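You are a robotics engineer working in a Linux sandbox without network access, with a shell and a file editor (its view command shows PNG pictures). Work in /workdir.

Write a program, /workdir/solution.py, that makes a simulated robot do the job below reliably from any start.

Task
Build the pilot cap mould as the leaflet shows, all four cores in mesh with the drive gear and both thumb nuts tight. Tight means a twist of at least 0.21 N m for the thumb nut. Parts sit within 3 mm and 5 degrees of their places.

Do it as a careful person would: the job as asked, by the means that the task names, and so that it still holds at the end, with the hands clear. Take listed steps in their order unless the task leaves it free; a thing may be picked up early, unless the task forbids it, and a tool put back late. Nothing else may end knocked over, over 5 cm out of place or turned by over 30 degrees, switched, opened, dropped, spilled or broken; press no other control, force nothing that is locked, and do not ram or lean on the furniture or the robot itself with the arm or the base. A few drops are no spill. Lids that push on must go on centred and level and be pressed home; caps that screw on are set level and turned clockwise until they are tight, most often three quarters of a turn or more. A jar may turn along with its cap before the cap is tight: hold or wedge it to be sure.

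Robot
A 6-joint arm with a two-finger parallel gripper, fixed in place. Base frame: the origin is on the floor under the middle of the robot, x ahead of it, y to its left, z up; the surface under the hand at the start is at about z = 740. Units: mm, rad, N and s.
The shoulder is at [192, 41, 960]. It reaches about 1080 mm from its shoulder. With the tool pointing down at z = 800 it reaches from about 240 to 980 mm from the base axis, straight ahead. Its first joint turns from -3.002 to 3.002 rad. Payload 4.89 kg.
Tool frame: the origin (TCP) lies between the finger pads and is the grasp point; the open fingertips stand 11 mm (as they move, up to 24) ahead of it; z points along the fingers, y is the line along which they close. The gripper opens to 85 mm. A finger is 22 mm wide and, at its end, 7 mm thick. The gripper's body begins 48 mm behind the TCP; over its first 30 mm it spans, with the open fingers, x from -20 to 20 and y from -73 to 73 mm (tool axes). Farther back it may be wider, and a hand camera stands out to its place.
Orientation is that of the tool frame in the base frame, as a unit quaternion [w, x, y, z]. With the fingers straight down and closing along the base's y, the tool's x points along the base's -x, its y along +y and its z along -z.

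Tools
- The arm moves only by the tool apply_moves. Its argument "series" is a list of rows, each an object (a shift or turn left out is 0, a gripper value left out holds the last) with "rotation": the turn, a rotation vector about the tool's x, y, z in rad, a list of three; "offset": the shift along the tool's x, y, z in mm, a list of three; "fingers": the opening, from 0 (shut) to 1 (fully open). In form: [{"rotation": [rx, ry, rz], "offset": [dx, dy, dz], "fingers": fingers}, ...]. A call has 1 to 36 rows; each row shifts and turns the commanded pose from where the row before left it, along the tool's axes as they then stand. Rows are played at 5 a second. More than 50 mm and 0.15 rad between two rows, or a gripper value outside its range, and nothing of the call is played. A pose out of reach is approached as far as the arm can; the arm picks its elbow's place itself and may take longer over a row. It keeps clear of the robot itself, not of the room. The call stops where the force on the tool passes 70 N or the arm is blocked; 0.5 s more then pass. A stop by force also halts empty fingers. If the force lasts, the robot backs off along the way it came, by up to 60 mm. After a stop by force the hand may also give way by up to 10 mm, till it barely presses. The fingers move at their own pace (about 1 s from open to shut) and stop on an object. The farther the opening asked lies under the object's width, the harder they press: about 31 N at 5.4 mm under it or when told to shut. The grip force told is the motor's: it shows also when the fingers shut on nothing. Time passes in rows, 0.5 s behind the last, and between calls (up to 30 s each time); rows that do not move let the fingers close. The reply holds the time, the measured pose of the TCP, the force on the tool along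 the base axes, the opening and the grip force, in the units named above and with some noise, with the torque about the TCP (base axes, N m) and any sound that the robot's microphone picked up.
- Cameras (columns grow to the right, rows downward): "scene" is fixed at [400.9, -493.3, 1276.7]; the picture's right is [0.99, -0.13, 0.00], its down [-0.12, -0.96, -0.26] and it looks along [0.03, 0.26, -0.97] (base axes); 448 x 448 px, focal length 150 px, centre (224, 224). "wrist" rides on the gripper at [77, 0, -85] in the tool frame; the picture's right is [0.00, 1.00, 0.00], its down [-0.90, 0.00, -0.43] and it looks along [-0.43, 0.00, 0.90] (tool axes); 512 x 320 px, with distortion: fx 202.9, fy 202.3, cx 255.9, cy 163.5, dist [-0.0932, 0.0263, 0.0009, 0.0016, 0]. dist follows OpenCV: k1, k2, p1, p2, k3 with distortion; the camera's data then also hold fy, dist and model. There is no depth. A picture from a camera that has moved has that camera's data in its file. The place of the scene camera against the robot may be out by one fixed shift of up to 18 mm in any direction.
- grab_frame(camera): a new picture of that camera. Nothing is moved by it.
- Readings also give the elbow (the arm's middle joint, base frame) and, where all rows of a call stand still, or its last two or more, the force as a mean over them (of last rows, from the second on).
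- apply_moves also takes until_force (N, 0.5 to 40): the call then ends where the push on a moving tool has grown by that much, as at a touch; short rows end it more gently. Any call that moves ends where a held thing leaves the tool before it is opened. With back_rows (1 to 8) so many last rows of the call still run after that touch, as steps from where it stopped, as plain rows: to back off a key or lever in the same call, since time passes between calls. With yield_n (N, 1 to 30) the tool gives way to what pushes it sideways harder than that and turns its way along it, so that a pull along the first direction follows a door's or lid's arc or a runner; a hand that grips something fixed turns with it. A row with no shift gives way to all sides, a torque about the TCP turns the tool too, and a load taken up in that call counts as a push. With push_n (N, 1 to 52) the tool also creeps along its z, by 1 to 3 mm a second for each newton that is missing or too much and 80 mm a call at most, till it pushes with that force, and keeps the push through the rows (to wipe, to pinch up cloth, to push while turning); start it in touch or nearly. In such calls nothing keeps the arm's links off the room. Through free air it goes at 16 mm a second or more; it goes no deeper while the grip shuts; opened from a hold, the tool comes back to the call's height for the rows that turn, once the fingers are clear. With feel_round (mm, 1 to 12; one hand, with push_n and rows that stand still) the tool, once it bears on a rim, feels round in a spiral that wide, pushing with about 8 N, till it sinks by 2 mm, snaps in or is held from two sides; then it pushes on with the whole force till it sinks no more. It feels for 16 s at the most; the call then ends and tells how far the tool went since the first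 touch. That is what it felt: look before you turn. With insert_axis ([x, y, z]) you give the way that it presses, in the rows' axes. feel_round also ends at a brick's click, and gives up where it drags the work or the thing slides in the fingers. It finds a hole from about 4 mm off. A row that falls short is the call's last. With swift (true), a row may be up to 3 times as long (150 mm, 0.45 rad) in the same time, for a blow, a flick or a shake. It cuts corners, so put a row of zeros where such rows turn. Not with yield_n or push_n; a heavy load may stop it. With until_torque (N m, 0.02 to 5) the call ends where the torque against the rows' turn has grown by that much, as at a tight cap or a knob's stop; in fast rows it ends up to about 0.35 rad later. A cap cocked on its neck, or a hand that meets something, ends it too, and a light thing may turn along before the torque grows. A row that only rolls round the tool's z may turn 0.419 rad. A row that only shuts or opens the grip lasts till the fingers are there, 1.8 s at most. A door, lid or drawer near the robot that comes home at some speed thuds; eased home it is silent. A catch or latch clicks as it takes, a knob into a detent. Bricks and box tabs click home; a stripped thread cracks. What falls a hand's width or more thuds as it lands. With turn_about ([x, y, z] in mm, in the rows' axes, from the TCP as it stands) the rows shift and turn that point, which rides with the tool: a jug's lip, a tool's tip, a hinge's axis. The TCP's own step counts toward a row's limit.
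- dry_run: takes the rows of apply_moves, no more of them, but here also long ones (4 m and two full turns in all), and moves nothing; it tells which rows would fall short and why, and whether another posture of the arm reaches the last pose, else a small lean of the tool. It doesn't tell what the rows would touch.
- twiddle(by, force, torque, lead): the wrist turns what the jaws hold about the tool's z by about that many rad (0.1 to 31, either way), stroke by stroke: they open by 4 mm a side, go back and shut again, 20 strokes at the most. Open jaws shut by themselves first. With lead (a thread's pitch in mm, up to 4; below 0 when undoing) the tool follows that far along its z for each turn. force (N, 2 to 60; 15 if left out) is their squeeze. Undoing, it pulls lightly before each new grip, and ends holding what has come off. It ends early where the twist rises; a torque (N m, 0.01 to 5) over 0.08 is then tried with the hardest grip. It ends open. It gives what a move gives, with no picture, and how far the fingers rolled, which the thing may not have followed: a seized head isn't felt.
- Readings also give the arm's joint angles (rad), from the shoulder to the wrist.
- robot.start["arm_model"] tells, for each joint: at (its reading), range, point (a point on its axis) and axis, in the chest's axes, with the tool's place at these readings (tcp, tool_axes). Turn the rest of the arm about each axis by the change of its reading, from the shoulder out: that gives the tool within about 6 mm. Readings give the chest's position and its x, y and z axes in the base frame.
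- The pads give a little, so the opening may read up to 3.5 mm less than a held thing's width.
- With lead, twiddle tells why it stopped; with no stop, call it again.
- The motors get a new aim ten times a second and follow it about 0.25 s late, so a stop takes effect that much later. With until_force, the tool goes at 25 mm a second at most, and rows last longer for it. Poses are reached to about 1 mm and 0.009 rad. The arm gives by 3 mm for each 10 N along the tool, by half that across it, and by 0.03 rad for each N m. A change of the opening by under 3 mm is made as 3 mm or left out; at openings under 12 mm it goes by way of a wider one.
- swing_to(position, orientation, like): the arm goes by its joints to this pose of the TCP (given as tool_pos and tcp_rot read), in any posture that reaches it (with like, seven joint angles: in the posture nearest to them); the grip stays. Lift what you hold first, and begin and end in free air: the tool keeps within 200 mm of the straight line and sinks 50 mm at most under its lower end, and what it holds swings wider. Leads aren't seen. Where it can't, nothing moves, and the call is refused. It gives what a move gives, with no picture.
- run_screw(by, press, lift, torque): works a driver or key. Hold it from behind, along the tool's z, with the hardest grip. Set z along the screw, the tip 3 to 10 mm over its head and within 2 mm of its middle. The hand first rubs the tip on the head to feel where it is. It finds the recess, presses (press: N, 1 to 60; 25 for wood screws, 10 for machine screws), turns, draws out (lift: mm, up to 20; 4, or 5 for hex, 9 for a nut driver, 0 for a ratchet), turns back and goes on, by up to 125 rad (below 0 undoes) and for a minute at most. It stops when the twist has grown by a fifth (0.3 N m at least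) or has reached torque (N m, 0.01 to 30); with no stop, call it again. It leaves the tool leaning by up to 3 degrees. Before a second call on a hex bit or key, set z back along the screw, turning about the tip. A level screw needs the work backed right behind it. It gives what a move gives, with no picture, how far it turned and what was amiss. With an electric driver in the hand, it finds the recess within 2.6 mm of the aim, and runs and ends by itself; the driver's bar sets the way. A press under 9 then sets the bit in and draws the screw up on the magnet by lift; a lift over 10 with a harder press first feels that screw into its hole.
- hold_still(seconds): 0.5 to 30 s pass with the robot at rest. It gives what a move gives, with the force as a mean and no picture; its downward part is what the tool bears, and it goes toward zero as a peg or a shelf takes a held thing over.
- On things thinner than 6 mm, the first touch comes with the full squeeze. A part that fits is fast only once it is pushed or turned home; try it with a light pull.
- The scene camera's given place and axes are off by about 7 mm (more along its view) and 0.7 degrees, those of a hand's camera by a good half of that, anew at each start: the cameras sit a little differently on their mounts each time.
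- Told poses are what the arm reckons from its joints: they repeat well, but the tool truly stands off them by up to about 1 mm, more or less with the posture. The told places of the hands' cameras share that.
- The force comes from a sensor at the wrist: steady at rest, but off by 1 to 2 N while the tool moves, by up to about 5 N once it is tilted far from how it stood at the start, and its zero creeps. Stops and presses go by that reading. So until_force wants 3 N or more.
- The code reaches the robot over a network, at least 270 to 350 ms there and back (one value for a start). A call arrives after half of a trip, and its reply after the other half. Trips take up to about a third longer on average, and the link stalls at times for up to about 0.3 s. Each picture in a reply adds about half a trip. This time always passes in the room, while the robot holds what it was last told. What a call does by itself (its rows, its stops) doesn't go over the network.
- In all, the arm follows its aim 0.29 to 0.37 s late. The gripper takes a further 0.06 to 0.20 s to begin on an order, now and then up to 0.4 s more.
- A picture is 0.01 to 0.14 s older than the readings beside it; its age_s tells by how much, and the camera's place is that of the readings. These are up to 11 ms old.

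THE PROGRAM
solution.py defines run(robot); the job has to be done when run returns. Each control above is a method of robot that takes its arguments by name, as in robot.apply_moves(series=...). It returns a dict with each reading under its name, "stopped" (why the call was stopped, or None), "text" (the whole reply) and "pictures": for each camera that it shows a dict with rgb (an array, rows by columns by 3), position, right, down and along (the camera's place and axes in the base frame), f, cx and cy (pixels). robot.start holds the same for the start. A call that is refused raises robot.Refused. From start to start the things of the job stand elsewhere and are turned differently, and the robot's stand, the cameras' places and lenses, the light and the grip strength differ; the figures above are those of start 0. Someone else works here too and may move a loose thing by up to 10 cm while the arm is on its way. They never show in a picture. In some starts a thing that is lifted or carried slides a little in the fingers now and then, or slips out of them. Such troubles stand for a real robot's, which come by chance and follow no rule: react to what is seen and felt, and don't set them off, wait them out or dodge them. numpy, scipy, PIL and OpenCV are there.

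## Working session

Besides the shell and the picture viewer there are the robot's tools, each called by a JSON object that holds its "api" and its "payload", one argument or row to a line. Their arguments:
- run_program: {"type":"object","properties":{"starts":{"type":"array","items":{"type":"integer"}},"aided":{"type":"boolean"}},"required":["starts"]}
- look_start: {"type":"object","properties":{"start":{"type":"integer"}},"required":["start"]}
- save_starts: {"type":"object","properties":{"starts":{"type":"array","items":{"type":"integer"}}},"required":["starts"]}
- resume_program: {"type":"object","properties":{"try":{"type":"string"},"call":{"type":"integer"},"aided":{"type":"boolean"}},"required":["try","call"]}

Start 0 reads:
t: 0.0
tool_pos: [325.4, -403.3, 1083.4]
tcp_rot: [0.0, 0.0, 1.0, 0.0]
force: [0.0, 0.0, 0.0]
ft_torque: [0.0, 0.0, 0.0]
opening: 85.2
grasp_force: 0.1
joint angles: [-1.271, -0.058, 0.0, 1.778, 1.721, 1.571, -1.271]
elbow: [60.1, 25.0, 1383.9]
chest position: [-0.1, 0.1, 959.9]
chest axes: [[1.0, 0.0, 0.0], [0.0, 1.0, 0.0], [0.0, 0.0, 1.0]]
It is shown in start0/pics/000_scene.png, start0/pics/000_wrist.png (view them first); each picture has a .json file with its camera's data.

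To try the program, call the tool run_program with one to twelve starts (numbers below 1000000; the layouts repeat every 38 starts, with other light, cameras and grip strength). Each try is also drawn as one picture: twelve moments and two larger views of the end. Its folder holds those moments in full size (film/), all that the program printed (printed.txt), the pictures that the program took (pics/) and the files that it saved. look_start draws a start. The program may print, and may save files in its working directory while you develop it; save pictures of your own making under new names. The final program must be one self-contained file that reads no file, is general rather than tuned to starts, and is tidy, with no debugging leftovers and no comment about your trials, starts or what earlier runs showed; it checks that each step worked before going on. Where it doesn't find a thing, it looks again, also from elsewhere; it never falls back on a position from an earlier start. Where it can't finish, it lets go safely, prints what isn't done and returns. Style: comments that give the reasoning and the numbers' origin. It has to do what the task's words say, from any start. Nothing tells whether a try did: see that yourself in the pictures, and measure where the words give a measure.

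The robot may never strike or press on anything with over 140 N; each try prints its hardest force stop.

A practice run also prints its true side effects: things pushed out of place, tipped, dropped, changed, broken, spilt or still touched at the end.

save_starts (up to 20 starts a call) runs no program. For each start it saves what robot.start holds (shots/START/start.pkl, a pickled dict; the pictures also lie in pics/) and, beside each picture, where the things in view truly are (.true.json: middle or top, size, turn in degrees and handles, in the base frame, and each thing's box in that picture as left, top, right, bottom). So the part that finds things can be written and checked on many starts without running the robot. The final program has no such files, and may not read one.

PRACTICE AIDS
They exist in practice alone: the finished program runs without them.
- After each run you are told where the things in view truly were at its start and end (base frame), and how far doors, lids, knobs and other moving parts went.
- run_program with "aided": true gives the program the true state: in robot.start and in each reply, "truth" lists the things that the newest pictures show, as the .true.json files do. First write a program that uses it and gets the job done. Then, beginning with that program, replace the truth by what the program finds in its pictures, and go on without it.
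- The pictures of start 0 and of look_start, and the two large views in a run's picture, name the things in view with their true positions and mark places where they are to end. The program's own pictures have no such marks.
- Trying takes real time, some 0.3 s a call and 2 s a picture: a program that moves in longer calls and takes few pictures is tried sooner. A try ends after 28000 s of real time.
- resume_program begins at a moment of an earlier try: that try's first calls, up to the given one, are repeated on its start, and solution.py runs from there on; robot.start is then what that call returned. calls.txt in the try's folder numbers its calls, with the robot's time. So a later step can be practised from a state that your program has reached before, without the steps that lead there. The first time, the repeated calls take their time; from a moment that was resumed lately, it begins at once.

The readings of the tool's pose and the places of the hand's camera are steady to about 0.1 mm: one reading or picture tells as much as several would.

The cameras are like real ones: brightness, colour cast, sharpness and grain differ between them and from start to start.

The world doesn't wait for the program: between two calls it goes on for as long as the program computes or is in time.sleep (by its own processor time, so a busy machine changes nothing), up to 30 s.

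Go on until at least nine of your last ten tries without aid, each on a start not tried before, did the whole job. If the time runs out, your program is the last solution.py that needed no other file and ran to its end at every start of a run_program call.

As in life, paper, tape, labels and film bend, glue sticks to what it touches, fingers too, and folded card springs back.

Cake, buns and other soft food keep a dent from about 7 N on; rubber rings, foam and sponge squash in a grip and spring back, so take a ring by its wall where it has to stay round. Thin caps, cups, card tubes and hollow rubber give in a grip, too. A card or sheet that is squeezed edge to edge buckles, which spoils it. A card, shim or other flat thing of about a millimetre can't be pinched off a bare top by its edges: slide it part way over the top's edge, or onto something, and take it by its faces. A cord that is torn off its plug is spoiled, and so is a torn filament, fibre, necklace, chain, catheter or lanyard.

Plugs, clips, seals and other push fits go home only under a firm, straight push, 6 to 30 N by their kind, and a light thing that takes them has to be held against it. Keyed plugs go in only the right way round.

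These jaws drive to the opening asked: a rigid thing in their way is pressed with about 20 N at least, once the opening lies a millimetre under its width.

```bash
cd /workdir; ls -laR . | head -50; cat start0/pics/*.json; nproc; free -g; python3 -c "import cv2, numpy, scipy; print(cv2.__version__, numpy.__version__, scipy.__version__)"; python3 --version
```

```text
.:
total 16
drwxr-xr-x  4 agent agent 4096 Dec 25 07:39 .
drwxr-xr-x 22 root  root  4096 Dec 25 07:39 ..
drwxr-xr-x  2 agent agent 4096 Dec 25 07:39 pics
drwxr-xr-x  3 agent agent 4096 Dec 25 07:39 start0

./pics:
total 8
drwxr-xr-x 2 agent agent 4096 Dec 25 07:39 .
drwxr-xr-x 4 agent agent 4096 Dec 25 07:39 ..

./start0:
total 12
drwxr-xr-x 3 agent agent 4096 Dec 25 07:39 .
drwxr-xr-x 4 agent agent 4096 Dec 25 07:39 ..
drwxr-xr-x 2 agent agent 4096 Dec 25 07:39 pics

./start0/pics:
total 476
drwxr-xr-x 2 agent agent   4096 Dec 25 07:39 .
drwxr-xr-x 3 agent agent   4096 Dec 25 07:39 ..
-rw-r--r-- 1 agent agent    195 Jan  1  1970 000_scene.json
-rw-r--r-- 1 agent agent 274254 Jan  1  1970 000_scene.png
-rw-r--r-- 1 agent agent    273 Jan  1  1970 000_wrist.json
-rw-r--r-- 1 agent agent 195440 Jan  1  1970 000_wrist.png
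{"position": [400.9, -493.3, 1276.7], "right": [0.9917, -0.1285, 0.0], "down": [-0.1241, -0.9581, -0.2582], "along": [0.0332, 0.256, -0.9661], "f": 150.1, "cx": 224.0, "cy": 224.0, "age_s": 0.05}{"position": [248.2, -402.4, 1167.5], "right": [-0.0006, 1.0, -0.0011], "down": [0.9029, 0.001, 0.4298], "along": [0.4298, -0.0007, -0.9029], "f": 202.9, "cx": 255.9, "cy": 163.5, "fy": 202.3, "dist": [-0.0932, 0.0263, 0.0009, 0.0016, 0], "model": "radial", "age_s": 0.021}2
               total        used        free      shared  buff/cache   available
Mem:               3           0           3           0           0           3
Swap:              0           0           0
4.12.0 2.3.5 1.16.1
Python 3.13.15
```

View /workdir/start0/pics/000_scene.png

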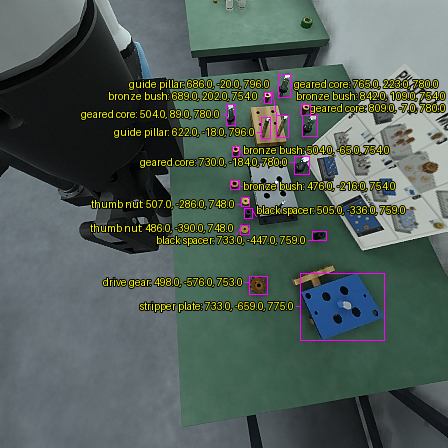

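View /workdir/start0/pics/000_wrist.png

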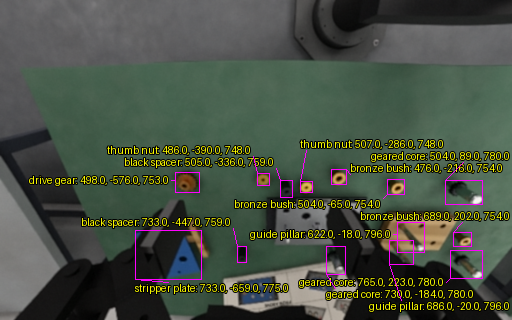

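{"api": "save_starts", "payload": {
  "starts": [0,1,2,3,4,5,6,7,8,9,10,11,12,13,14,15,16,17,18,19]
}}

```text
shots/0: start.pkl, pics/000_scene.true.json, pics/000_wrist.true.json
shots/1: start.pkl, pics/000_scene.true.json, pics/000_wrist.true.json
shots/2: start.pkl, pics/000_scene.true.json, pics/000_wrist.true.json
shots/3: start.pkl, pics/000_scene.true.json, pics/000_wrist.true.json
shots/4: start.pkl, pics/000_scene.true.json, pics/000_wrist.true.json
shots/5: start.pkl, pics/000_scene.true.json, pics/000_wrist.true.json
shots/6: start.pkl, pics/000_scene.true.json, pics/000_wrist.true.json
shots/7: start.pkl, pics/000_scene.true.json, pics/000_wrist.true.json
shots/8: start.pkl, pics/000_scene.true.json, pics/000_wrist.true.json
shots/9: start.pkl, pics/000_scene.true.json, pics/000_wrist.true.json
shots/10: start.pkl, pics/000_scene.true.json, pics/000_wrist.true.json
shots/11: start.pkl, pics/000_scene.true.json, pics/000_wrist.true.json
shots/12: start.pkl, pics/000_scene.true.json, pics/000_wrist.true.json
shots/13: start.pkl, pics/000_scene.true.json, pics/000_wrist.true.json
shots/14: start.pkl, pics/000_scene.true.json, pics/000_wrist.true.json
shots/15: start.pkl, pics/000_scene.true.json, pics/000_wrist.true.json
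shots/16: start.pkl, pics/000_scene.true.json, pics/000_wrist.true.json
shots/17: start.pkl, pics/000_scene.true.json, pics/000_wrist.true.json
shots/18: start.pkl, pics/000_scene.true.json, pics/000_wrist.true.json
shots/19: start.pkl, pics/000_scene.true.json, pics/000_wrist.true.json
```

{"api": "look_start", "payload": {
  "start": 1
}}

```text
t: 0.0
tool_pos: [280.2, -471.1, 1074.9]
tcp_rot: [0.0, 0.0, 1.0, -0.001]
force: [0.0, 0.0, 0.0]
ft_torque: [0.0, 0.0, 0.0]
opening: 85.1
grasp_force: 0.0
joint angles: [-1.395, 0.038, 0.0, 1.707, 1.745, 1.571, -1.395]
elbow: [70.0, -15.1, 1385.0]
chest position: [0.2, 0.1, 960.0]
chest axes: [[1.0, 0.0004, 0.0], [-0.0004, 1.0, 0.0], [0.0, 0.0, 1.0]]
pictures: runs/002_start1/pics/000_scene.png, runs/002_start1/pics/000_wrist.png
```

```bash
cd /workdir; ls -R runs shots/0; python3 - <<'E'
import json,pickle
d=json.load(open('shots/0/pics/000_scene.true.json'))
print(type(d))
if isinstance(d,dict):
    for k,v in d.items():
        if isinstance(v,list):
            for x in v: print(k,x)
        else: print(k,v)
else:
    for x in d: print(x)
s=pickle.load(open('shots/0/start.pkl','rb'))
for k,v in s.items():
    if k!='pictures': print(k,v)
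print({k:{a:(b if a!='rgb' else b.shape) for a,b in v.items()} for k,v in s['pictures'].items()})
E
```

```text
runs:
002_start1

runs/002_start1:
pics

runs/002_start1/pics:
000_scene.json
000_scene.png
000_wrist.json
000_wrist.png

shots/0:
pics
start.pkl

shots/0/pics:
000_scene.json
000_scene.png
000_scene.true.json
000_wrist.json
000_wrist.png
000_wrist.true.json
<class 'dict'>
time_s 0.0
things {'name': 'bronze bush', 'centre': [689.0, 202.0, 754.0], 'size': [30.0, 30.0, 28.0], 'yaw': -39.0, 'tilt': 0, 'foot_top_z': [740.0, 768.0], 'box': [264, 92, 271, 103]}
things {'name': 'geared core', 'centre': [809.0, -7.0, 780.0], 'size': [39.0, 40.0, 80.0], 'yaw': 149.0, 'tilt': 0, 'foot_top_z': [740.0, 820.0], 'box': [302, 115, 317, 136]}
things {'name': 'bronze bush', 'centre': [476.0, -216.0, 754.0], 'size': [30.0, 30.0, 28.0], 'yaw': -159.0, 'tilt': 0, 'foot_top_z': [740.0, 768.0], 'box': [230, 180, 239, 189]}
things {'name': 'geared core', 'centre': [765.0, 223.0, 780.0], 'size': [39.0, 40.0, 80.0], 'yaw': -12.0, 'tilt': 0, 'foot_top_z': [740.0, 820.0], 'box': [278, 74, 290, 97]}
things {'name': 'bronze bush', 'centre': [504.0, -65.0, 754.0], 'size': [30.0, 30.0, 28.0], 'yaw': -49.0, 'tilt': 0, 'foot_top_z': [740.0, 768.0], 'box': [232, 146, 239, 156]}
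things {'name': 'geared core', 'centre': [730.0, -184.0, 780.0], 'size': [39.0, 40.0, 80.0], 'yaw': -95.0, 'tilt': 0, 'foot_top_z': [740.0, 820.0], 'box': [294, 156, 309, 174]}
things {'name': 'bronze bush', 'centre': [842.0, 109.0, 754.0], 'size': [30.0, 30.0, 28.0], 'yaw': -44.0, 'tilt': 0, 'foot_top_z': [740.0, 768.0], 'box': [301, 104, 310, 115]}
things {'name': 'geared core', 'centre': [504.0, 89.0, 780.0], 'size': [39.0, 40.0, 80.0], 'yaw': -109.0, 'tilt': 0, 'foot_top_z': [740.0, 820.0], 'box': [226, 104, 235, 125]}
things {'name': 'drive gear', 'centre': [498.0, -576.0, 753.0], 'size': [54.0, 54.0, 26.0], 'yaw': 107.0, 'tilt': 0, 'foot_top_z': [740.0, 766.0], 'box': [249, 276, 267, 294]}
things {'name': 'guide pillar', 'centre': [622.0, -18.0, 796.0], 'size': [16.0, 16.0, 100.0], 'yaw': -92.0, 'tilt': 0, 'foot_top_z': [746.0, 846.0], 'box': [261, 117, 270, 138]}
things {'name': 'black spacer', 'centre': [505.0, -336.0, 759.0], 'size': [24.0, 24.0, 38.0], 'yaw': -159.0, 'tilt': 0, 'foot_top_z': [740.0, 778.0], 'box': [244, 208, 252, 218]}
things {'name': 'guide pillar', 'centre': [686.0, -20.0, 796.0], 'size': [16.0, 16.0, 100.0], 'yaw': -92.0, 'tilt': 0, 'foot_top_z': [746.0, 846.0], 'box': [276, 115, 288, 137]}
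things {'name': 'black spacer', 'centre': [733.0, -447.0, 759.0], 'size': [24.0, 24.0, 38.0], 'yaw': 152.0, 'tilt': 0, 'foot_top_z': [740.0, 778.0], 'box': [312, 231, 326, 240]}
things {'name': 'stripper plate', 'centre': [733.0, -659.0, 775.0], 'size': [196.0, 128.0, 37.0], 'yaw': -171.0, 'tilt': 8, 'foot_top_z': [748.0, 802.0], 'box': [300, 273, 384, 340]}
things {'name': 'thumb nut', 'centre': [486.0, -390.0, 748.0], 'size': [28.0, 28.0, 16.0], 'yaw': 104.0, 'tilt': 0, 'foot_top_z': [740.0, 756.0], 'box': [240, 225, 249, 234]}
things {'name': 'thumb nut', 'centre': [507.0, -286.0, 748.0], 'size': [28.0, 28.0, 16.0], 'yaw': 67.0, 'tilt': 0, 'foot_top_z': [740.0, 756.0], 'box': [241, 197, 249, 206]}
stopped None
text t: 0.0
tool_pos: [325.4, -403.3, 1083.4]
tcp_rot: [0.0, 0.0, 1.0, 0.0]
force: [0.0, 0.0, 0.0]
ft_torque: [0.0, 0.0, 0.0]
opening: 85.2
grasp_force: 0.1
joint angles: [-1.271, -0.058, 0.0, 1.778, 1.721, 1.571, -1.271]
elbow: [60.1, 25.0, 1383.9]
chest position: [-0.1, 0.1, 959.9]
chest axes: [[1.0, 0.0, 0.0], [0.0, 1.0, 0.0], [0.0, 0.0, 1.0]]
t 0.0
tool_pos [325.4, -403.3, 1083.4]
tcp_rot [0.0, 0.0, 1.0, 0.0]
force [0.0, 0.0, 0.0]
ft_torque [0.0, 0.0, 0.0]
opening 85.2
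grasp_force 0.1
joint angles [-1.271, -0.058, 0.0, 1.778, 1.721, 1.571, -1.271]
elbow [60.1, 25.0, 1383.9]
chest position [-0.1, 0.1, 959.9]
chest axes [[1.0, 0.0, 0.0], [0.0, 1.0, 0.0], [0.0, 0.0, 1.0]]
arm_model {'at': [-1.2706, -0.05672, 0.0, 1.77832, 1.72177, 1.57045, -1.27095], 'range': [[-2.96706, 2.96706], [-1.65806, 1.95477], [0.0, 0.0], [0.03491, 2.86234], [-1.15192, 4.76475], [-2.96706, 2.96706], [-3.05433, 3.05433]], 'point': [[60.0, 0.0, 0.0], [191.8, 40.8, 0.0], [191.8, 40.8, 0.0], [59.6, 25.1, 424.3], [174.2, -345.1, 365.4], [295.5, -307.5, 365.4], [325.1, -403.1, 265.5]], 'axis': [[0.0, 0.0, 1.0], [0.9553, 0.2958, 0.0], [0.0, 0.0, 0.0], [0.9553, 0.2958, 0.0], [-0.9553, -0.2958, 0.0], [-0.2958, 0.9553, -0.0002], [0.0004, -0.0001, -1.0]], 'slides': [False, False, False, False, False, False, False], 'tcp': [325.2, -403.1, 123.4], 'tool_axes': [[-1.0, -0.0004, -0.0004], [-0.0004, 1.0, -0.0001], [0.0004, -0.0001, -1.0]]}
{'scene': {'position': array([ 400.9, -493.3, 1276.7]), 'right': array([ 0.9917, -0.1285,  0.    ]), 'down': array([-0.1241, -0.9581, -0.2582]), 'along': array([ 0.0332,  0.256 , -0.9661]), 'f': 150.1, 'cx': 224.0, 'cy': 224.0, 'age_s': 0.05, 'rgb': (448, 448, 3)}, 'wrist': {'position': array([ 248.2, -402.4, 1167.5]), 'right': array([-6.0e-04,  1.0e+00, -1.1e-03]), 'down': array([0.9029, 0.001 , 0.4298]), 'along': array([ 4.298e-01, -7.000e-04, -9.029e-01]), 'f': 202.9, 'cx': 255.9, 'cy': 163.5, 'fy': 202.3, 'dist': array([-0.0932,  0.0263,  0.0009,  0.0016,  0.    ]), 'model': 'radial', 'age_s': 0.021, 'rgb': (320, 512, 3)}}
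```

View /workdir/runs/002_start1/pics/000_scene.png

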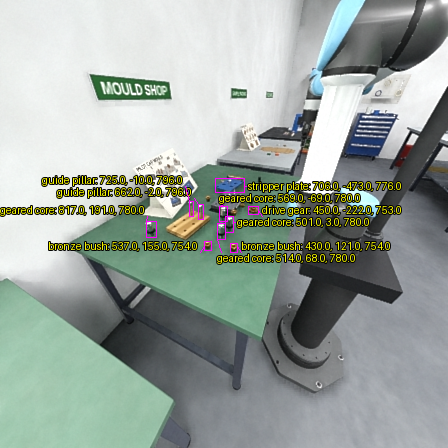

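{"api": "save_starts", "payload": {
  "starts": [20,21,22,23,24,25,26,27,28,29,30,31,32,33,34,35,36,37,38,39]
}}

```text
shots/20: start.pkl, pics/000_scene.true.json, pics/000_wrist.true.json
shots/21: start.pkl, pics/000_scene.true.json, pics/000_wrist.true.json
shots/22: start.pkl, pics/000_scene.true.json, pics/000_wrist.true.json
shots/23: start.pkl, pics/000_scene.true.json, pics/000_wrist.true.json
shots/24: start.pkl, pics/000_scene.true.json, pics/000_wrist.true.json
shots/25: start.pkl, pics/000_scene.true.json, pics/000_wrist.true.json
shots/26: start.pkl, pics/000_scene.true.json, pics/000_wrist.true.json
shots/27: start.pkl, pics/000_scene.true.json, pics/000_wrist.true.json
shots/28: start.pkl, pics/000_scene.true.json, pics/000_wrist.true.json
shots/29: start.pkl, pics/000_scene.true.json, pics/000_wrist.true.json
shots/30: start.pkl, pics/000_scene.true.json, pics/000_wrist.true.json
shots/31: start.pkl, pics/000_scene.true.json, pics/000_wrist.true.json
shots/32: start.pkl, pics/000_scene.true.json, pics/000_wrist.true.json
shots/33: start.pkl, pics/000_scene.true.json, pics/000_wrist.true.json
shots/34: start.pkl, pics/000_scene.true.json, pics/000_wrist.true.json
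shots/35: start.pkl, pics/000_scene.true.json, pics/000_wrist.true.json
shots/36: start.pkl, pics/000_scene.true.json, pics/000_wrist.true.json
shots/37: start.pkl, pics/000_scene.true.json, pics/000_wrist.true.json
shots/38: start.pkl, pics/000_scene.true.json, pics/000_wrist.true.json
shots/39: start.pkl, pics/000_scene.true.json, pics/000_wrist.true.json
```

```bash
cd /workdir; mkdir -p v; python3 - <<'E'
import pickle,numpy as np,cv2
S=[pickle.load(open(f'shots/{i}/start.pkl','rb')) for i in range(20)]
for i,s in enumerate(S):
    w=s['pictures']['wrist'];c=s['pictures']['scene']
    print(i,s['tool_pos'],s['tcp_rot'],s['opening'],w['rgb'].shape,w['f'],w.get('dist'),w.get('model'),np.round(w['position']-s['tool_pos'],1),w['along'],'|',c['rgb'].shape,c['f'],c['position'],s['chest position'])
im=np.vstack([np.hstack([S[r*4+c]['pictures']['scene']['rgb'] for c in range(4)]) for r in range(3)])
cv2.imwrite('v/m1.png',im[...,::-1])
im=np.vstack([np.hstack([S[r*3+c]['pictures']['wrist']['rgb'] for c in range(3)]) for r in range(4)])
cv2.imwrite('v/m2.png',im[...,::-1])
E
```

```text
0 [325.4, -403.3, 1083.4] [0.0, 0.0, 1.0, 0.0] 85.2 (320, 512, 3) 202.9 [-0.0932  0.0263  0.0009  0.0016  0.    ] radial [-77.2   0.9  84.1] [ 4.298e-01 -7.000e-04 -9.029e-01] | (448, 448, 3) 150.1 [ 400.9 -493.3 1276.7] [-0.1, 0.1, 959.9]
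1 [280.2, -471.1, 1074.9] [0.0, 0.0, 1.0, -0.001] 85.1 (320, 512, 3) 202.9 [-0.0932  0.0263  0.0009  0.0016  0.    ] radial [-75.9   0.3  84. ] [ 4.300e-01 -4.000e-04 -9.028e-01] | (448, 448, 3) 176.4 [ 229.1  630.7 1286.9] [0.2, 0.1, 960.0]
2 [446.7, -372.3, 1072.4] [0.0, 0.0, 1.0, 0.0] 85.3 (320, 512, 3) 202.9 [-0.0932  0.0263  0.0009  0.0016  0.    ] radial [-76.2   0.7  84.1] [ 0.4305 -0.0021 -0.9026] | (448, 448, 3) 171.2 [ 408.8  631.5 1285.7] [-0.2, -0.0, 960.1]
3 [563.1, -137.4, 1060.7] [-0.001, -0.002, 1.0, 0.0] 85.2 (320, 512, 3) 202.9 [-0.0932  0.0263  0.0009  0.0016  0.    ] radial [-76.    0.3  84.4] [ 0.4288 -0.     -0.9034] | (448, 448, 3) 226.7 [ 232.6  482.5 1447.2] [0.0, -0.2, 960.1]
4 [520.9, 207.8, 1040.9] [0.0, 0.0, 1.0, 0.0] 85.1 (320, 512, 3) 202.9 [-0.0932  0.0263  0.0009  0.0016  0.    ] radial [-76.5  -0.7  84.2] [ 4.313e-01  6.000e-04 -9.023e-01] | (448, 448, 3) 181.6 [  66.8 -644.1 1442.9] [0.1, -0.1, 959.8]
5 [558.7, 43.3, 1028.8] [0.0, 0.0, 1.0, 0.0] 85.2 (320, 512, 3) 202.9 [-0.0932  0.0263  0.0009  0.0016  0.    ] radial [-76.8   0.6  84.1] [ 0.432   0.0011 -0.9018] | (448, 448, 3) 217.1 [ 229.7  483.  1284.6] [-0.2, 0.1, 960.1]
6 [454.5, -347.3, 1060.6] [0.0, 0.0, 1.0, 0.0] 85.2 (320, 512, 3) 202.9 [-0.0932  0.0263  0.0009  0.0016  0.    ] radial [-77.7  -0.6  84.4] [ 4.310e-01  4.000e-04 -9.023e-01] | (448, 448, 3) 169.9 [ 229.2  627.2 1453.1] [0.2, 0.1, 960.0]
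7 [591.4, -235.0, 1065.0] [-0.001, 0.0, 1.0, -0.001] 85.3 (320, 512, 3) 202.9 [-0.0932  0.0263  0.0009  0.0016  0.    ] radial [-77.2   0.7  83.9] [ 0.4298 -0.0013 -0.9029] | (448, 448, 3) 224.6 [  69.5 -493.3 1285.9] [0.0, -0.1, 960.1]
8 [603.5, -16.8, 1088.5] [0.001, 0.0, 1.0, 0.0] 85.3 (320, 512, 3) 202.9 [-0.0932  0.0263  0.0009  0.0016  0.    ] radial [-76.3   0.4  84. ] [ 4.308e-01  5.000e-04 -9.024e-01] | (448, 448, 3) 185.0 [  71.4 -496.3 1287.4] [-0.1, -0.1, 960.1]
9 [287.7, -451.8, 1108.8] [0.0, 0.0, 1.0, -0.001] 85.0 (320, 512, 3) 202.9 [-0.0932  0.0263  0.0009  0.0016  0.    ] radial [-76.1  -0.4  84.1] [ 0.4313 -0.003  -0.9022] | (448, 448, 3) 180.6 [ 231.2  479.4 1290.4] [-0.1, 0.0, 960.0]
10 [570.9, -23.4, 1094.3] [0.0, 0.0, 1.0, 0.0] 85.2 (320, 512, 3) 202.9 [-0.0932  0.0263  0.0009  0.0016  0.    ] radial [-77.4  -0.5  84.3] [ 0.4302 -0.0012 -0.9028] | (448, 448, 3) 150.1 [ 408.7 -643.7 1297.2] [0.1, 0.1, 960.1]
11 [569.0, 66.0, 1030.1] [0.0, 0.0, 1.0, 0.0] 85.2 (320, 512, 3) 202.9 [-0.0932  0.0263  0.0009  0.0016  0.    ] radial [-77.6  -0.7  84.2] [ 4.297e-01 -4.000e-04 -9.029e-01] | (448, 448, 3) 183.7 [ 233.5  486.4 1284.2] [0.1, 0.0, 960.1]
12 [514.6, -301.8, 1039.4] [0.0, 0.0, 1.0, 0.0] 85.3 (320, 512, 3) 202.9 [-0.0932  0.0263  0.0009  0.0016  0.    ] radial [-77.   -0.5  84.3] [ 4.297e-01  7.000e-04 -9.029e-01] | (448, 448, 3) 183.7 [ 232.9  478.6 1294.1] [0.0, 0.1, 960.0]
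13 [468.0, -161.4, 1031.2] [0.0, 0.0, 1.0, 0.0] 85.3 (320, 512, 3) 202.9 [-0.0932  0.0263  0.0009  0.0016  0.    ] radial [-77.1  -0.6  84.2] [ 4.294e-01 -2.000e-04 -9.031e-01] | (448, 448, 3) 170.4 [ 404.7  627.9 1307.9] [-0.1, -0.0, 960.2]
14 [476.6, -287.1, 1105.9] [0.0, 0.0, 1.0, 0.0] 85.3 (320, 512, 3) 202.9 [-0.0932  0.0263  0.0009  0.0016  0.    ] radial [-75.6  -1.   81.7] [ 0.43    0.     -0.9029] | (448, 448, 3) 172.4 [ 232.9 -637.2 1283.2] [-0.1, -0.1, 960.1]
15 [558.7, -281.2, 1021.5] [0.0, -0.001, 1.0, 0.001] 85.1 (320, 512, 3) 202.9 [-0.0932  0.0263  0.0009  0.0016  0.    ] radial [-77.6   0.2  84.2] [ 0.4307  0.0031 -0.9025] | (448, 448, 3) 209.1 [ 230.6  483.2 1445. ] [0.0, -0.1, 960.0]
16 [223.8, -415.3, 1044.4] [0.0, 0.0, 1.0, 0.001] 85.2 (320, 512, 3) 202.9 [-0.0932  0.0263  0.0009  0.0016  0.    ] radial [-76.8   0.9  84.1] [ 4.297e-01  8.000e-04 -9.030e-01] | (448, 448, 3) 150.1 [ 398.5 -640.9 1277.6] [0.1, 0.2, 960.1]
17 [621.5, 171.2, 1070.1] [-0.001, 0.0, 1.0, 0.001] 85.2 (320, 512, 3) 202.9 [-0.0932  0.0263  0.0009  0.0016  0.    ] radial [-76.6  -1.   84.4] [ 0.4281  0.0015 -0.9037] | (448, 448, 3) 177.3 [ 410.2 -639.6 1440.3] [0.0, -0.1, 960.1]
18 [426.7, 212.8, 1018.1] [0.0, 0.0, 1.0, 0.0] 85.2 (320, 512, 3) 202.9 [-0.0932  0.0263  0.0009  0.0016  0.    ] radial [-76.3   0.9  84. ] [ 0.4295  0.0014 -0.903 ] | (448, 448, 3) 226.0 [  63.8 -490.1 1442.1] [-0.0, -0.0, 960.0]
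19 [444.8, -288.1, 1037.3] [0.0, 0.0, 1.0, 0.0] 85.3 (320, 512, 3) 202.9 [-0.0932  0.0263  0.0009  0.0016  0.    ] radial [-76.3   0.   84.3] [ 4.303e-01 -9.000e-04 -9.027e-01] | (448, 448, 3) 178.4 [ 410.   485.9 1461.5] [-0.0, 0.1, 960.0]
```

View /workdir/v/m1.png

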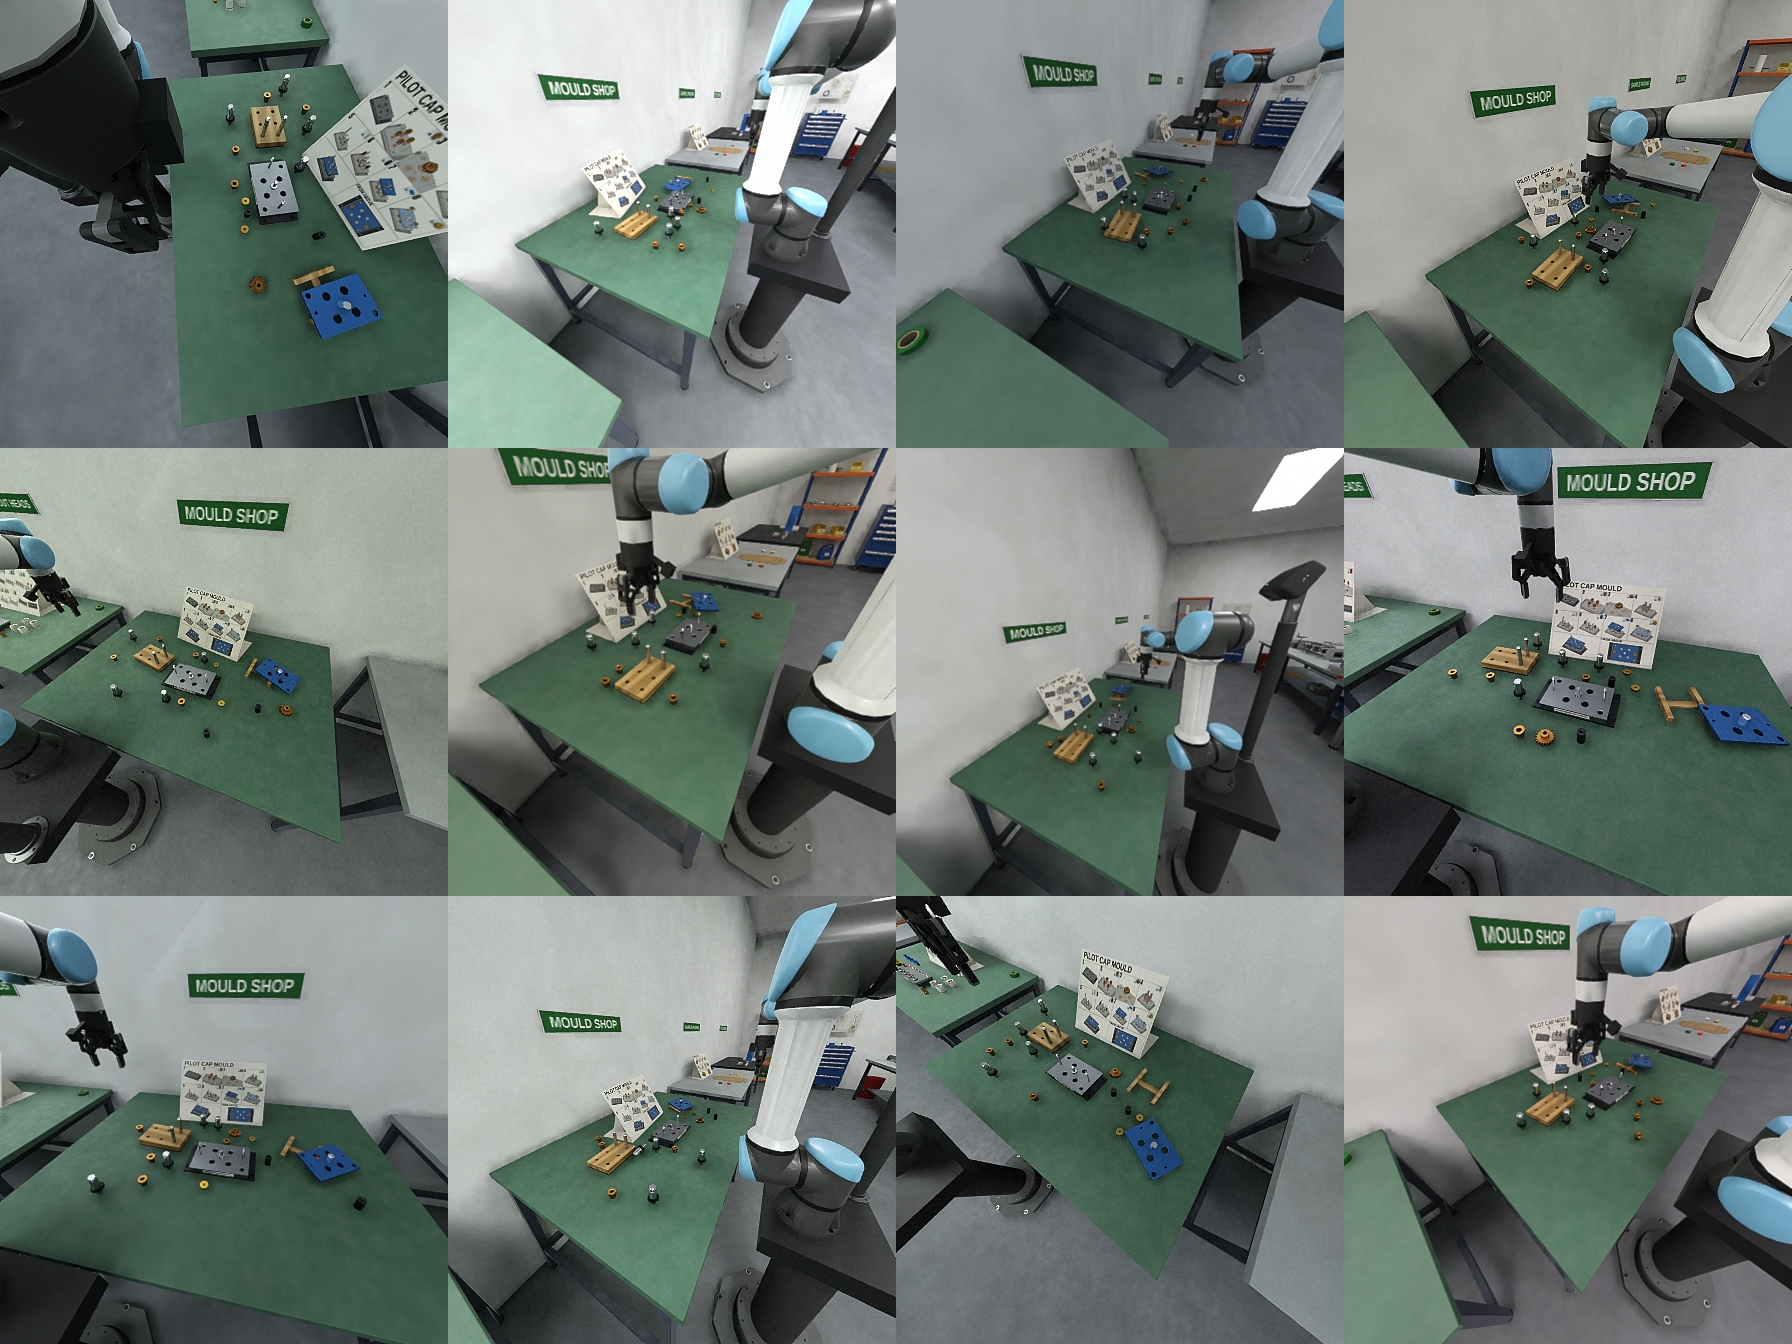

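View /workdir/v/m2.png

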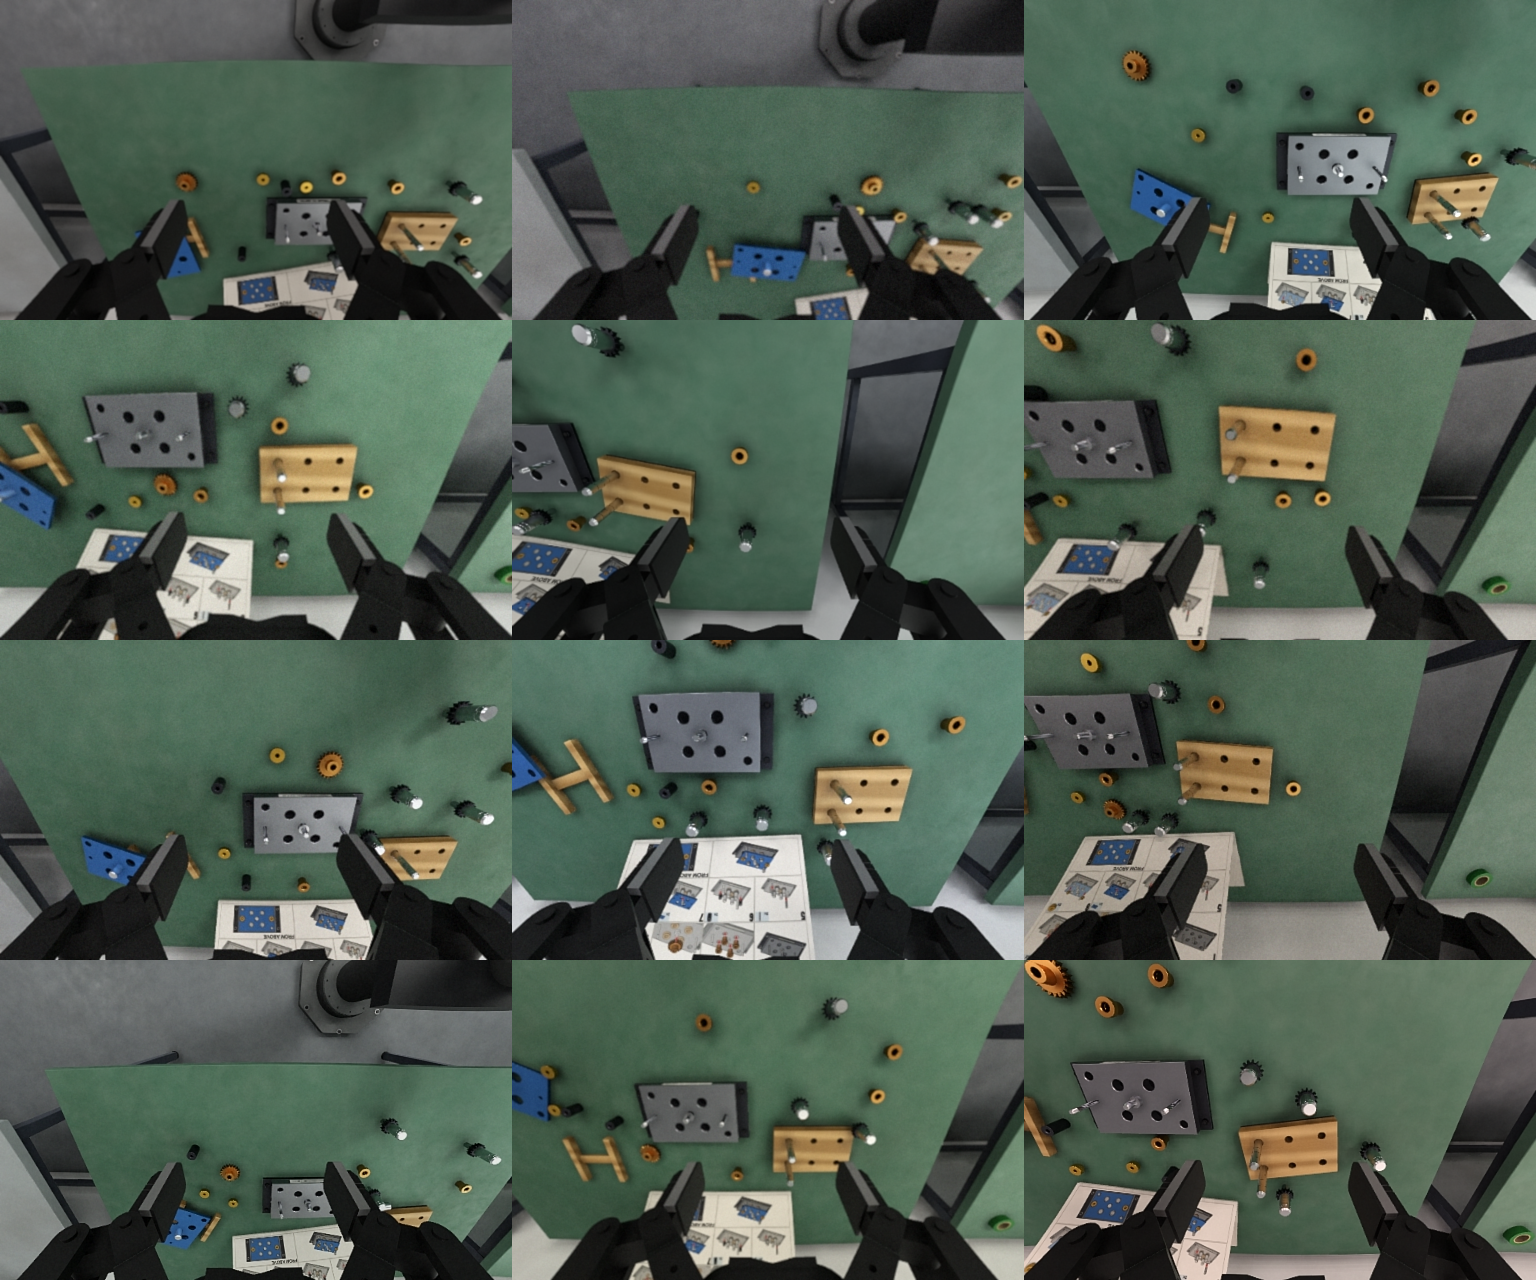

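```bash
cd /workdir; python3 - <<'E'
import json,collections,numpy as np
keys=set()
allp=collections.defaultdict(list)
for i in range(40):
    T={}
    for c in ('scene','wrist'):
        d=json.load(open(f'shots/{i}/pics/000_{c}.true.json'))
        keys|=set(d.keys())
        for t in d['things']:
            keys|=set(t.keys())
            T[(t['name'],tuple(t.get('centre',t.get('top',[0]))))]=t
    cnt=collections.Counter(k[0] for k in T)
    sp=[t for t in T.values() if t['name']=='stripper plate']
    print(i,len(T),[ (t['centre'],t['yaw'],t['tilt'],t['foot_top_z']) for t in sp], [(t['name'],t['centre'],t['tilt']) for t in T.values() if t['tilt']!=0 and t['name']!='stripper plate'])
    for t in T.values(): allp[t['name']].append(t['centre']+t['size'])
print(keys)
for k,v in allp.items():
    v=np.array(v);print(k,len(v),v.min(0),v.max(0))
E
```

```text
0 16 [([733.0, -659.0, 775.0], -171.0, 8, [748.0, 802.0])] []
1 15 [([706.0, -473.0, 776.0], -100.0, 1, [754.0, 797.0])] []
2 16 [([678.0, -655.0, 771.0], 65.0, 8, [740.0, 803.0])] [('geared core', [727.0, 126.0, 783.0], 8)]
3 16 [([698.0, -715.0, 775.0], 51.0, 9, [740.0, 810.0])] []
4 16 [([732.0, -693.0, 774.0], -112.0, 8, [740.0, 809.0])] []
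5 16 [([643.0, -647.0, 773.0], 124.0, 7, [740.0, 806.0])] []
6 16 [([740.0, -702.0, 771.0], 73.0, 6, [740.0, 802.0])] []
7 16 [([616.0, -821.0, 769.0], -71.0, 6, [740.0, 798.0])] []
8 16 [([623.0, -798.0, 773.0], 121.0, 8, [740.0, 805.0])] []
9 15 [([799.0, -699.0, 774.0], 147.0, 7, [748.0, 801.0])] [('geared core', [709.0, -65.0, 758.0], 100)]
10 16 [([587.0, -651.0, 758.0], 64.0, 0, [740.0, 777.0])] [('geared core', [701.0, 190.0, 783.0], 6)]
11 16 [([671.0, -610.0, 774.0], -65.0, 8, [740.0, 808.0])] []
12 16 [([700.0, -504.0, 776.0], -72.0, 0, [758.0, 795.0])] []
13 15 [([607.0, -455.0, 766.0], 139.0, 7, [740.0, 792.0])] [('thumb nut', [625.0, -369.0, 749.0], 7)]
14 16 [([680.0, -747.0, 773.0], -149.0, 11, [740.0, 806.0])] [('geared core', [898.0, -156.0, 759.0], 101)]
15 16 [([696.0, -737.0, 774.0], 56.0, 8, [740.0, 809.0])] [('geared core', [642.0, 186.0, 758.0], 100)]
16 16 [([652.0, -659.0, 775.0], 80.0, 9, [740.0, 811.0])] []
17 16 [([684.0, -645.0, 776.0], 135.0, 1, [754.0, 797.0])] [('geared core', [780.0, -342.0, 759.0], 101)]
18 16 [([862.0, -650.0, 774.0], 139.0, 8, [740.0, 808.0])] []
19 16 [([874.0, -639.0, 776.0], 153.0, 0, [758.0, 795.0])] []
20 16 [([773.0, -637.0, 774.0], 23.0, 7, [747.0, 801.0])] []
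21 15 [([721.0, -684.0, 776.0], -98.0, 0, [758.0, 795.0])] [('geared core', [519.0, -28.0, 783.0], 7), ('geared core', [408.0, -311.0, 759.0], 101)]
22 15 [([759.0, -653.0, 776.0], -23.0, 0, [758.0, 795.0])] []
23 16 [([733.0, -658.0, 776.0], 95.0, 0, [758.0, 795.0])] []
24 16 [([652.0, -767.0, 771.0], 74.0, 12, [740.0, 802.0])] []
25 16 [([576.0, -652.0, 758.0], 39.0, 0, [740.0, 777.0])] []
26 16 [([659.0, -599.0, 776.0], -175.0, 9, [744.0, 807.0])] []
27 16 [([665.0, -686.0, 776.0], -83.0, 0, [758.0, 795.0])] [('geared core', [742.0, -201.0, 758.0], 100)]
28 16 [([628.0, -599.0, 773.0], -163.0, 11, [740.0, 806.0])] [('geared core', [737.0, 153.0, 783.0], 8)]
29 16 [([738.0, -769.0, 773.0], -162.0, 10, [740.0, 807.0])] [('geared core', [718.0, -222.0, 759.0], 101), ('geared core', [553.0, -181.0, 758.0], 100)]
30 16 [([691.0, -551.0, 776.0], -57.0, 9, [740.0, 812.0])] []
31 16 [([684.0, -805.0, 776.0], 77.0, 0, [757.0, 795.0])] [('geared core', [728.0, -327.0, 759.0], 101), ('geared core', [616.0, -238.0, 772.0], 49)]
32 16 [([679.0, -783.0, 773.0], 90.0, 8, [740.0, 806.0])] []
33 16 [([884.0, -633.0, 776.0], -85.0, 9, [740.0, 812.0])] []
34 16 [([775.0, -698.0, 776.0], 44.0, 0, [758.0, 795.0])] []
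35 16 [([823.0, -660.0, 774.0], 117.0, 8, [740.0, 807.0])] []
36 16 [([826.0, -575.0, 776.0], 60.0, 0, [758.0, 795.0])] []
37 13 [([559.0, -754.0, 775.0], 165.0, 9, [740.0, 810.0])] []
38 16 [([733.0, -659.0, 775.0], -171.0, 8, [748.0, 802.0])] []
39 16 [([706.0, -474.0, 776.0], -100.0, 1, [754.0, 797.0])] []
{'yaw', 'name', 'things', 'centre', 'tilt', 'box', 'foot_top_z', 'size', 'time_s'}
bronze bush 158 [ 340. -438.  754.   30.   30.   28.] [966. 243. 754.  30.  30.  28.]
geared core 160 [ 358. -386.  758.   39.   40.   80.] [908. 305. 788.  39.  40.  80.]
drive gear 39 [ 344. -769.  753.   54.   54.   26.] [ 892. -149.  753.   54.   54.   26.]
guide pillar 80 [ 537. -196.  796.   16.   16.  100.] [886.  87. 796.  16.  16. 100.]
black spacer 76 [ 312. -845.  759.   24.   24.   38.] [ 952. -182.  759.   24.   24.   38.]
stripper plate 40 [ 559. -821.  758.  196.  128.   37.] [ 884. -455.  776.  196.  128.   37.]
thumb nut 74 [ 327. -842.  748.   28.   28.   16.] [ 888. -230.  749.   28.   28.   16.]
core holder 5 [ 615. -120.  754.  190.  120.   28.] [734. -15. 754. 190. 120.  28.]
```

```bash
cd /workdir; cat > lib0.py <<'E'
import numpy as np, time, pickle
from scipy.spatial.transform import Rotation as Rot
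def q2R(q): return Rot.from_quat([q[1],q[2],q[3],q[0]]).as_matrix()
def R2q(R):
    q=Rot.from_matrix(R).as_quat(); return [float(q[3]),float(q[0]),float(q[1]),float(q[2])]
DOWN=np.diag([-1.,1.,-1.])
def Rz(a): return Rot.from_rotvec([0,0,a]).as_matrix()
def Ry(a): return Rot.from_rotvec([0,a,0]).as_matrix()
def Rx(a): return Rot.from_rotvec([a,0,0]).as_matrix()
class Arm:
    def __init__(s,robot):
        s.r=robot; s.last=robot.start; s.n=0
    @property
    def p(s): return np.array(s.last['tool_pos'],float)
    @property
    def R(s): return q2R(s.last['tcp_rot'])
    def rows(s,p0,R0,p1,R1,step=45,ang=0.14):
        rv=Rot.from_matrix(R0.T@R1).as_rotvec()
        n=int(max(1,np.ceil(np.linalg.norm(p1-p0)/step),np.ceil(np.linalg.norm(rv)/ang)))
        out=[];R=R0
        for i in range(n):
            out.append(dict(offset=[float(x) for x in R.T@(p1-p0)/n],rotation=[float(x) for x in rv/n]))
            R=R@Rot.from_rotvec(rv/n).as_matrix()
        return out
    def go(s,p,R=None,fingers=None,step=45,still=0,**kw):
        R=s.R if R is None else R
        rows=s.rows(s.p,s.R,np.array(p,float),R,step)+[{} for _ in range(still)]
        if fingers is not None: rows[0]['fingers']=fingers
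        while rows:
            s.last=s.r.apply_moves(series=rows[:36],**kw); rows=rows[36:]
            if s.last['stopped']: print('stopped',s.last['stopped']); break
        return s.last
    def snap(s,name):
        r=s.r.grab_frame(camera='wrist')
        pic={k:v for k,v in r['pictures']['wrist'].items()}
        pickle.dump(dict(pic=pic,p=s.p,R=s.R,truth=r.get('truth'),opening=s.last['opening']),open(name+'.pkl','wb'))
        return r
E
cat lib0.py > solution.py; cat >> solution.py <<'E'
def run(robot):
    a=Arm(robot)
    t=time.time()
    r=a.go([500,-200,1080],DOWN)
    print(time.time()-t,r['text'],r.keys(),type(r['pictures']),r['pictures'].keys()); t=time.time()
    r=a.snap('a0'); print(time.time()-t,r['text'],r.keys()); t=time.time()
    for i,(x,y,z,pitch) in enumerate([(700,-200,1050,0.3),(760,-200,1000,0.5),(780,-280,960,0.5),(780,-120,960,0.5),(740,-280,900,0.5),(740,-120,900,0.5)]):
        r=a.go([x,y,z],Ry(-pitch)@DOWN,still=2)
        print(time.time()-t,r['text']); t=time.time()
        a.snap('b%d'%i)
E
```

```text
(no output)
```

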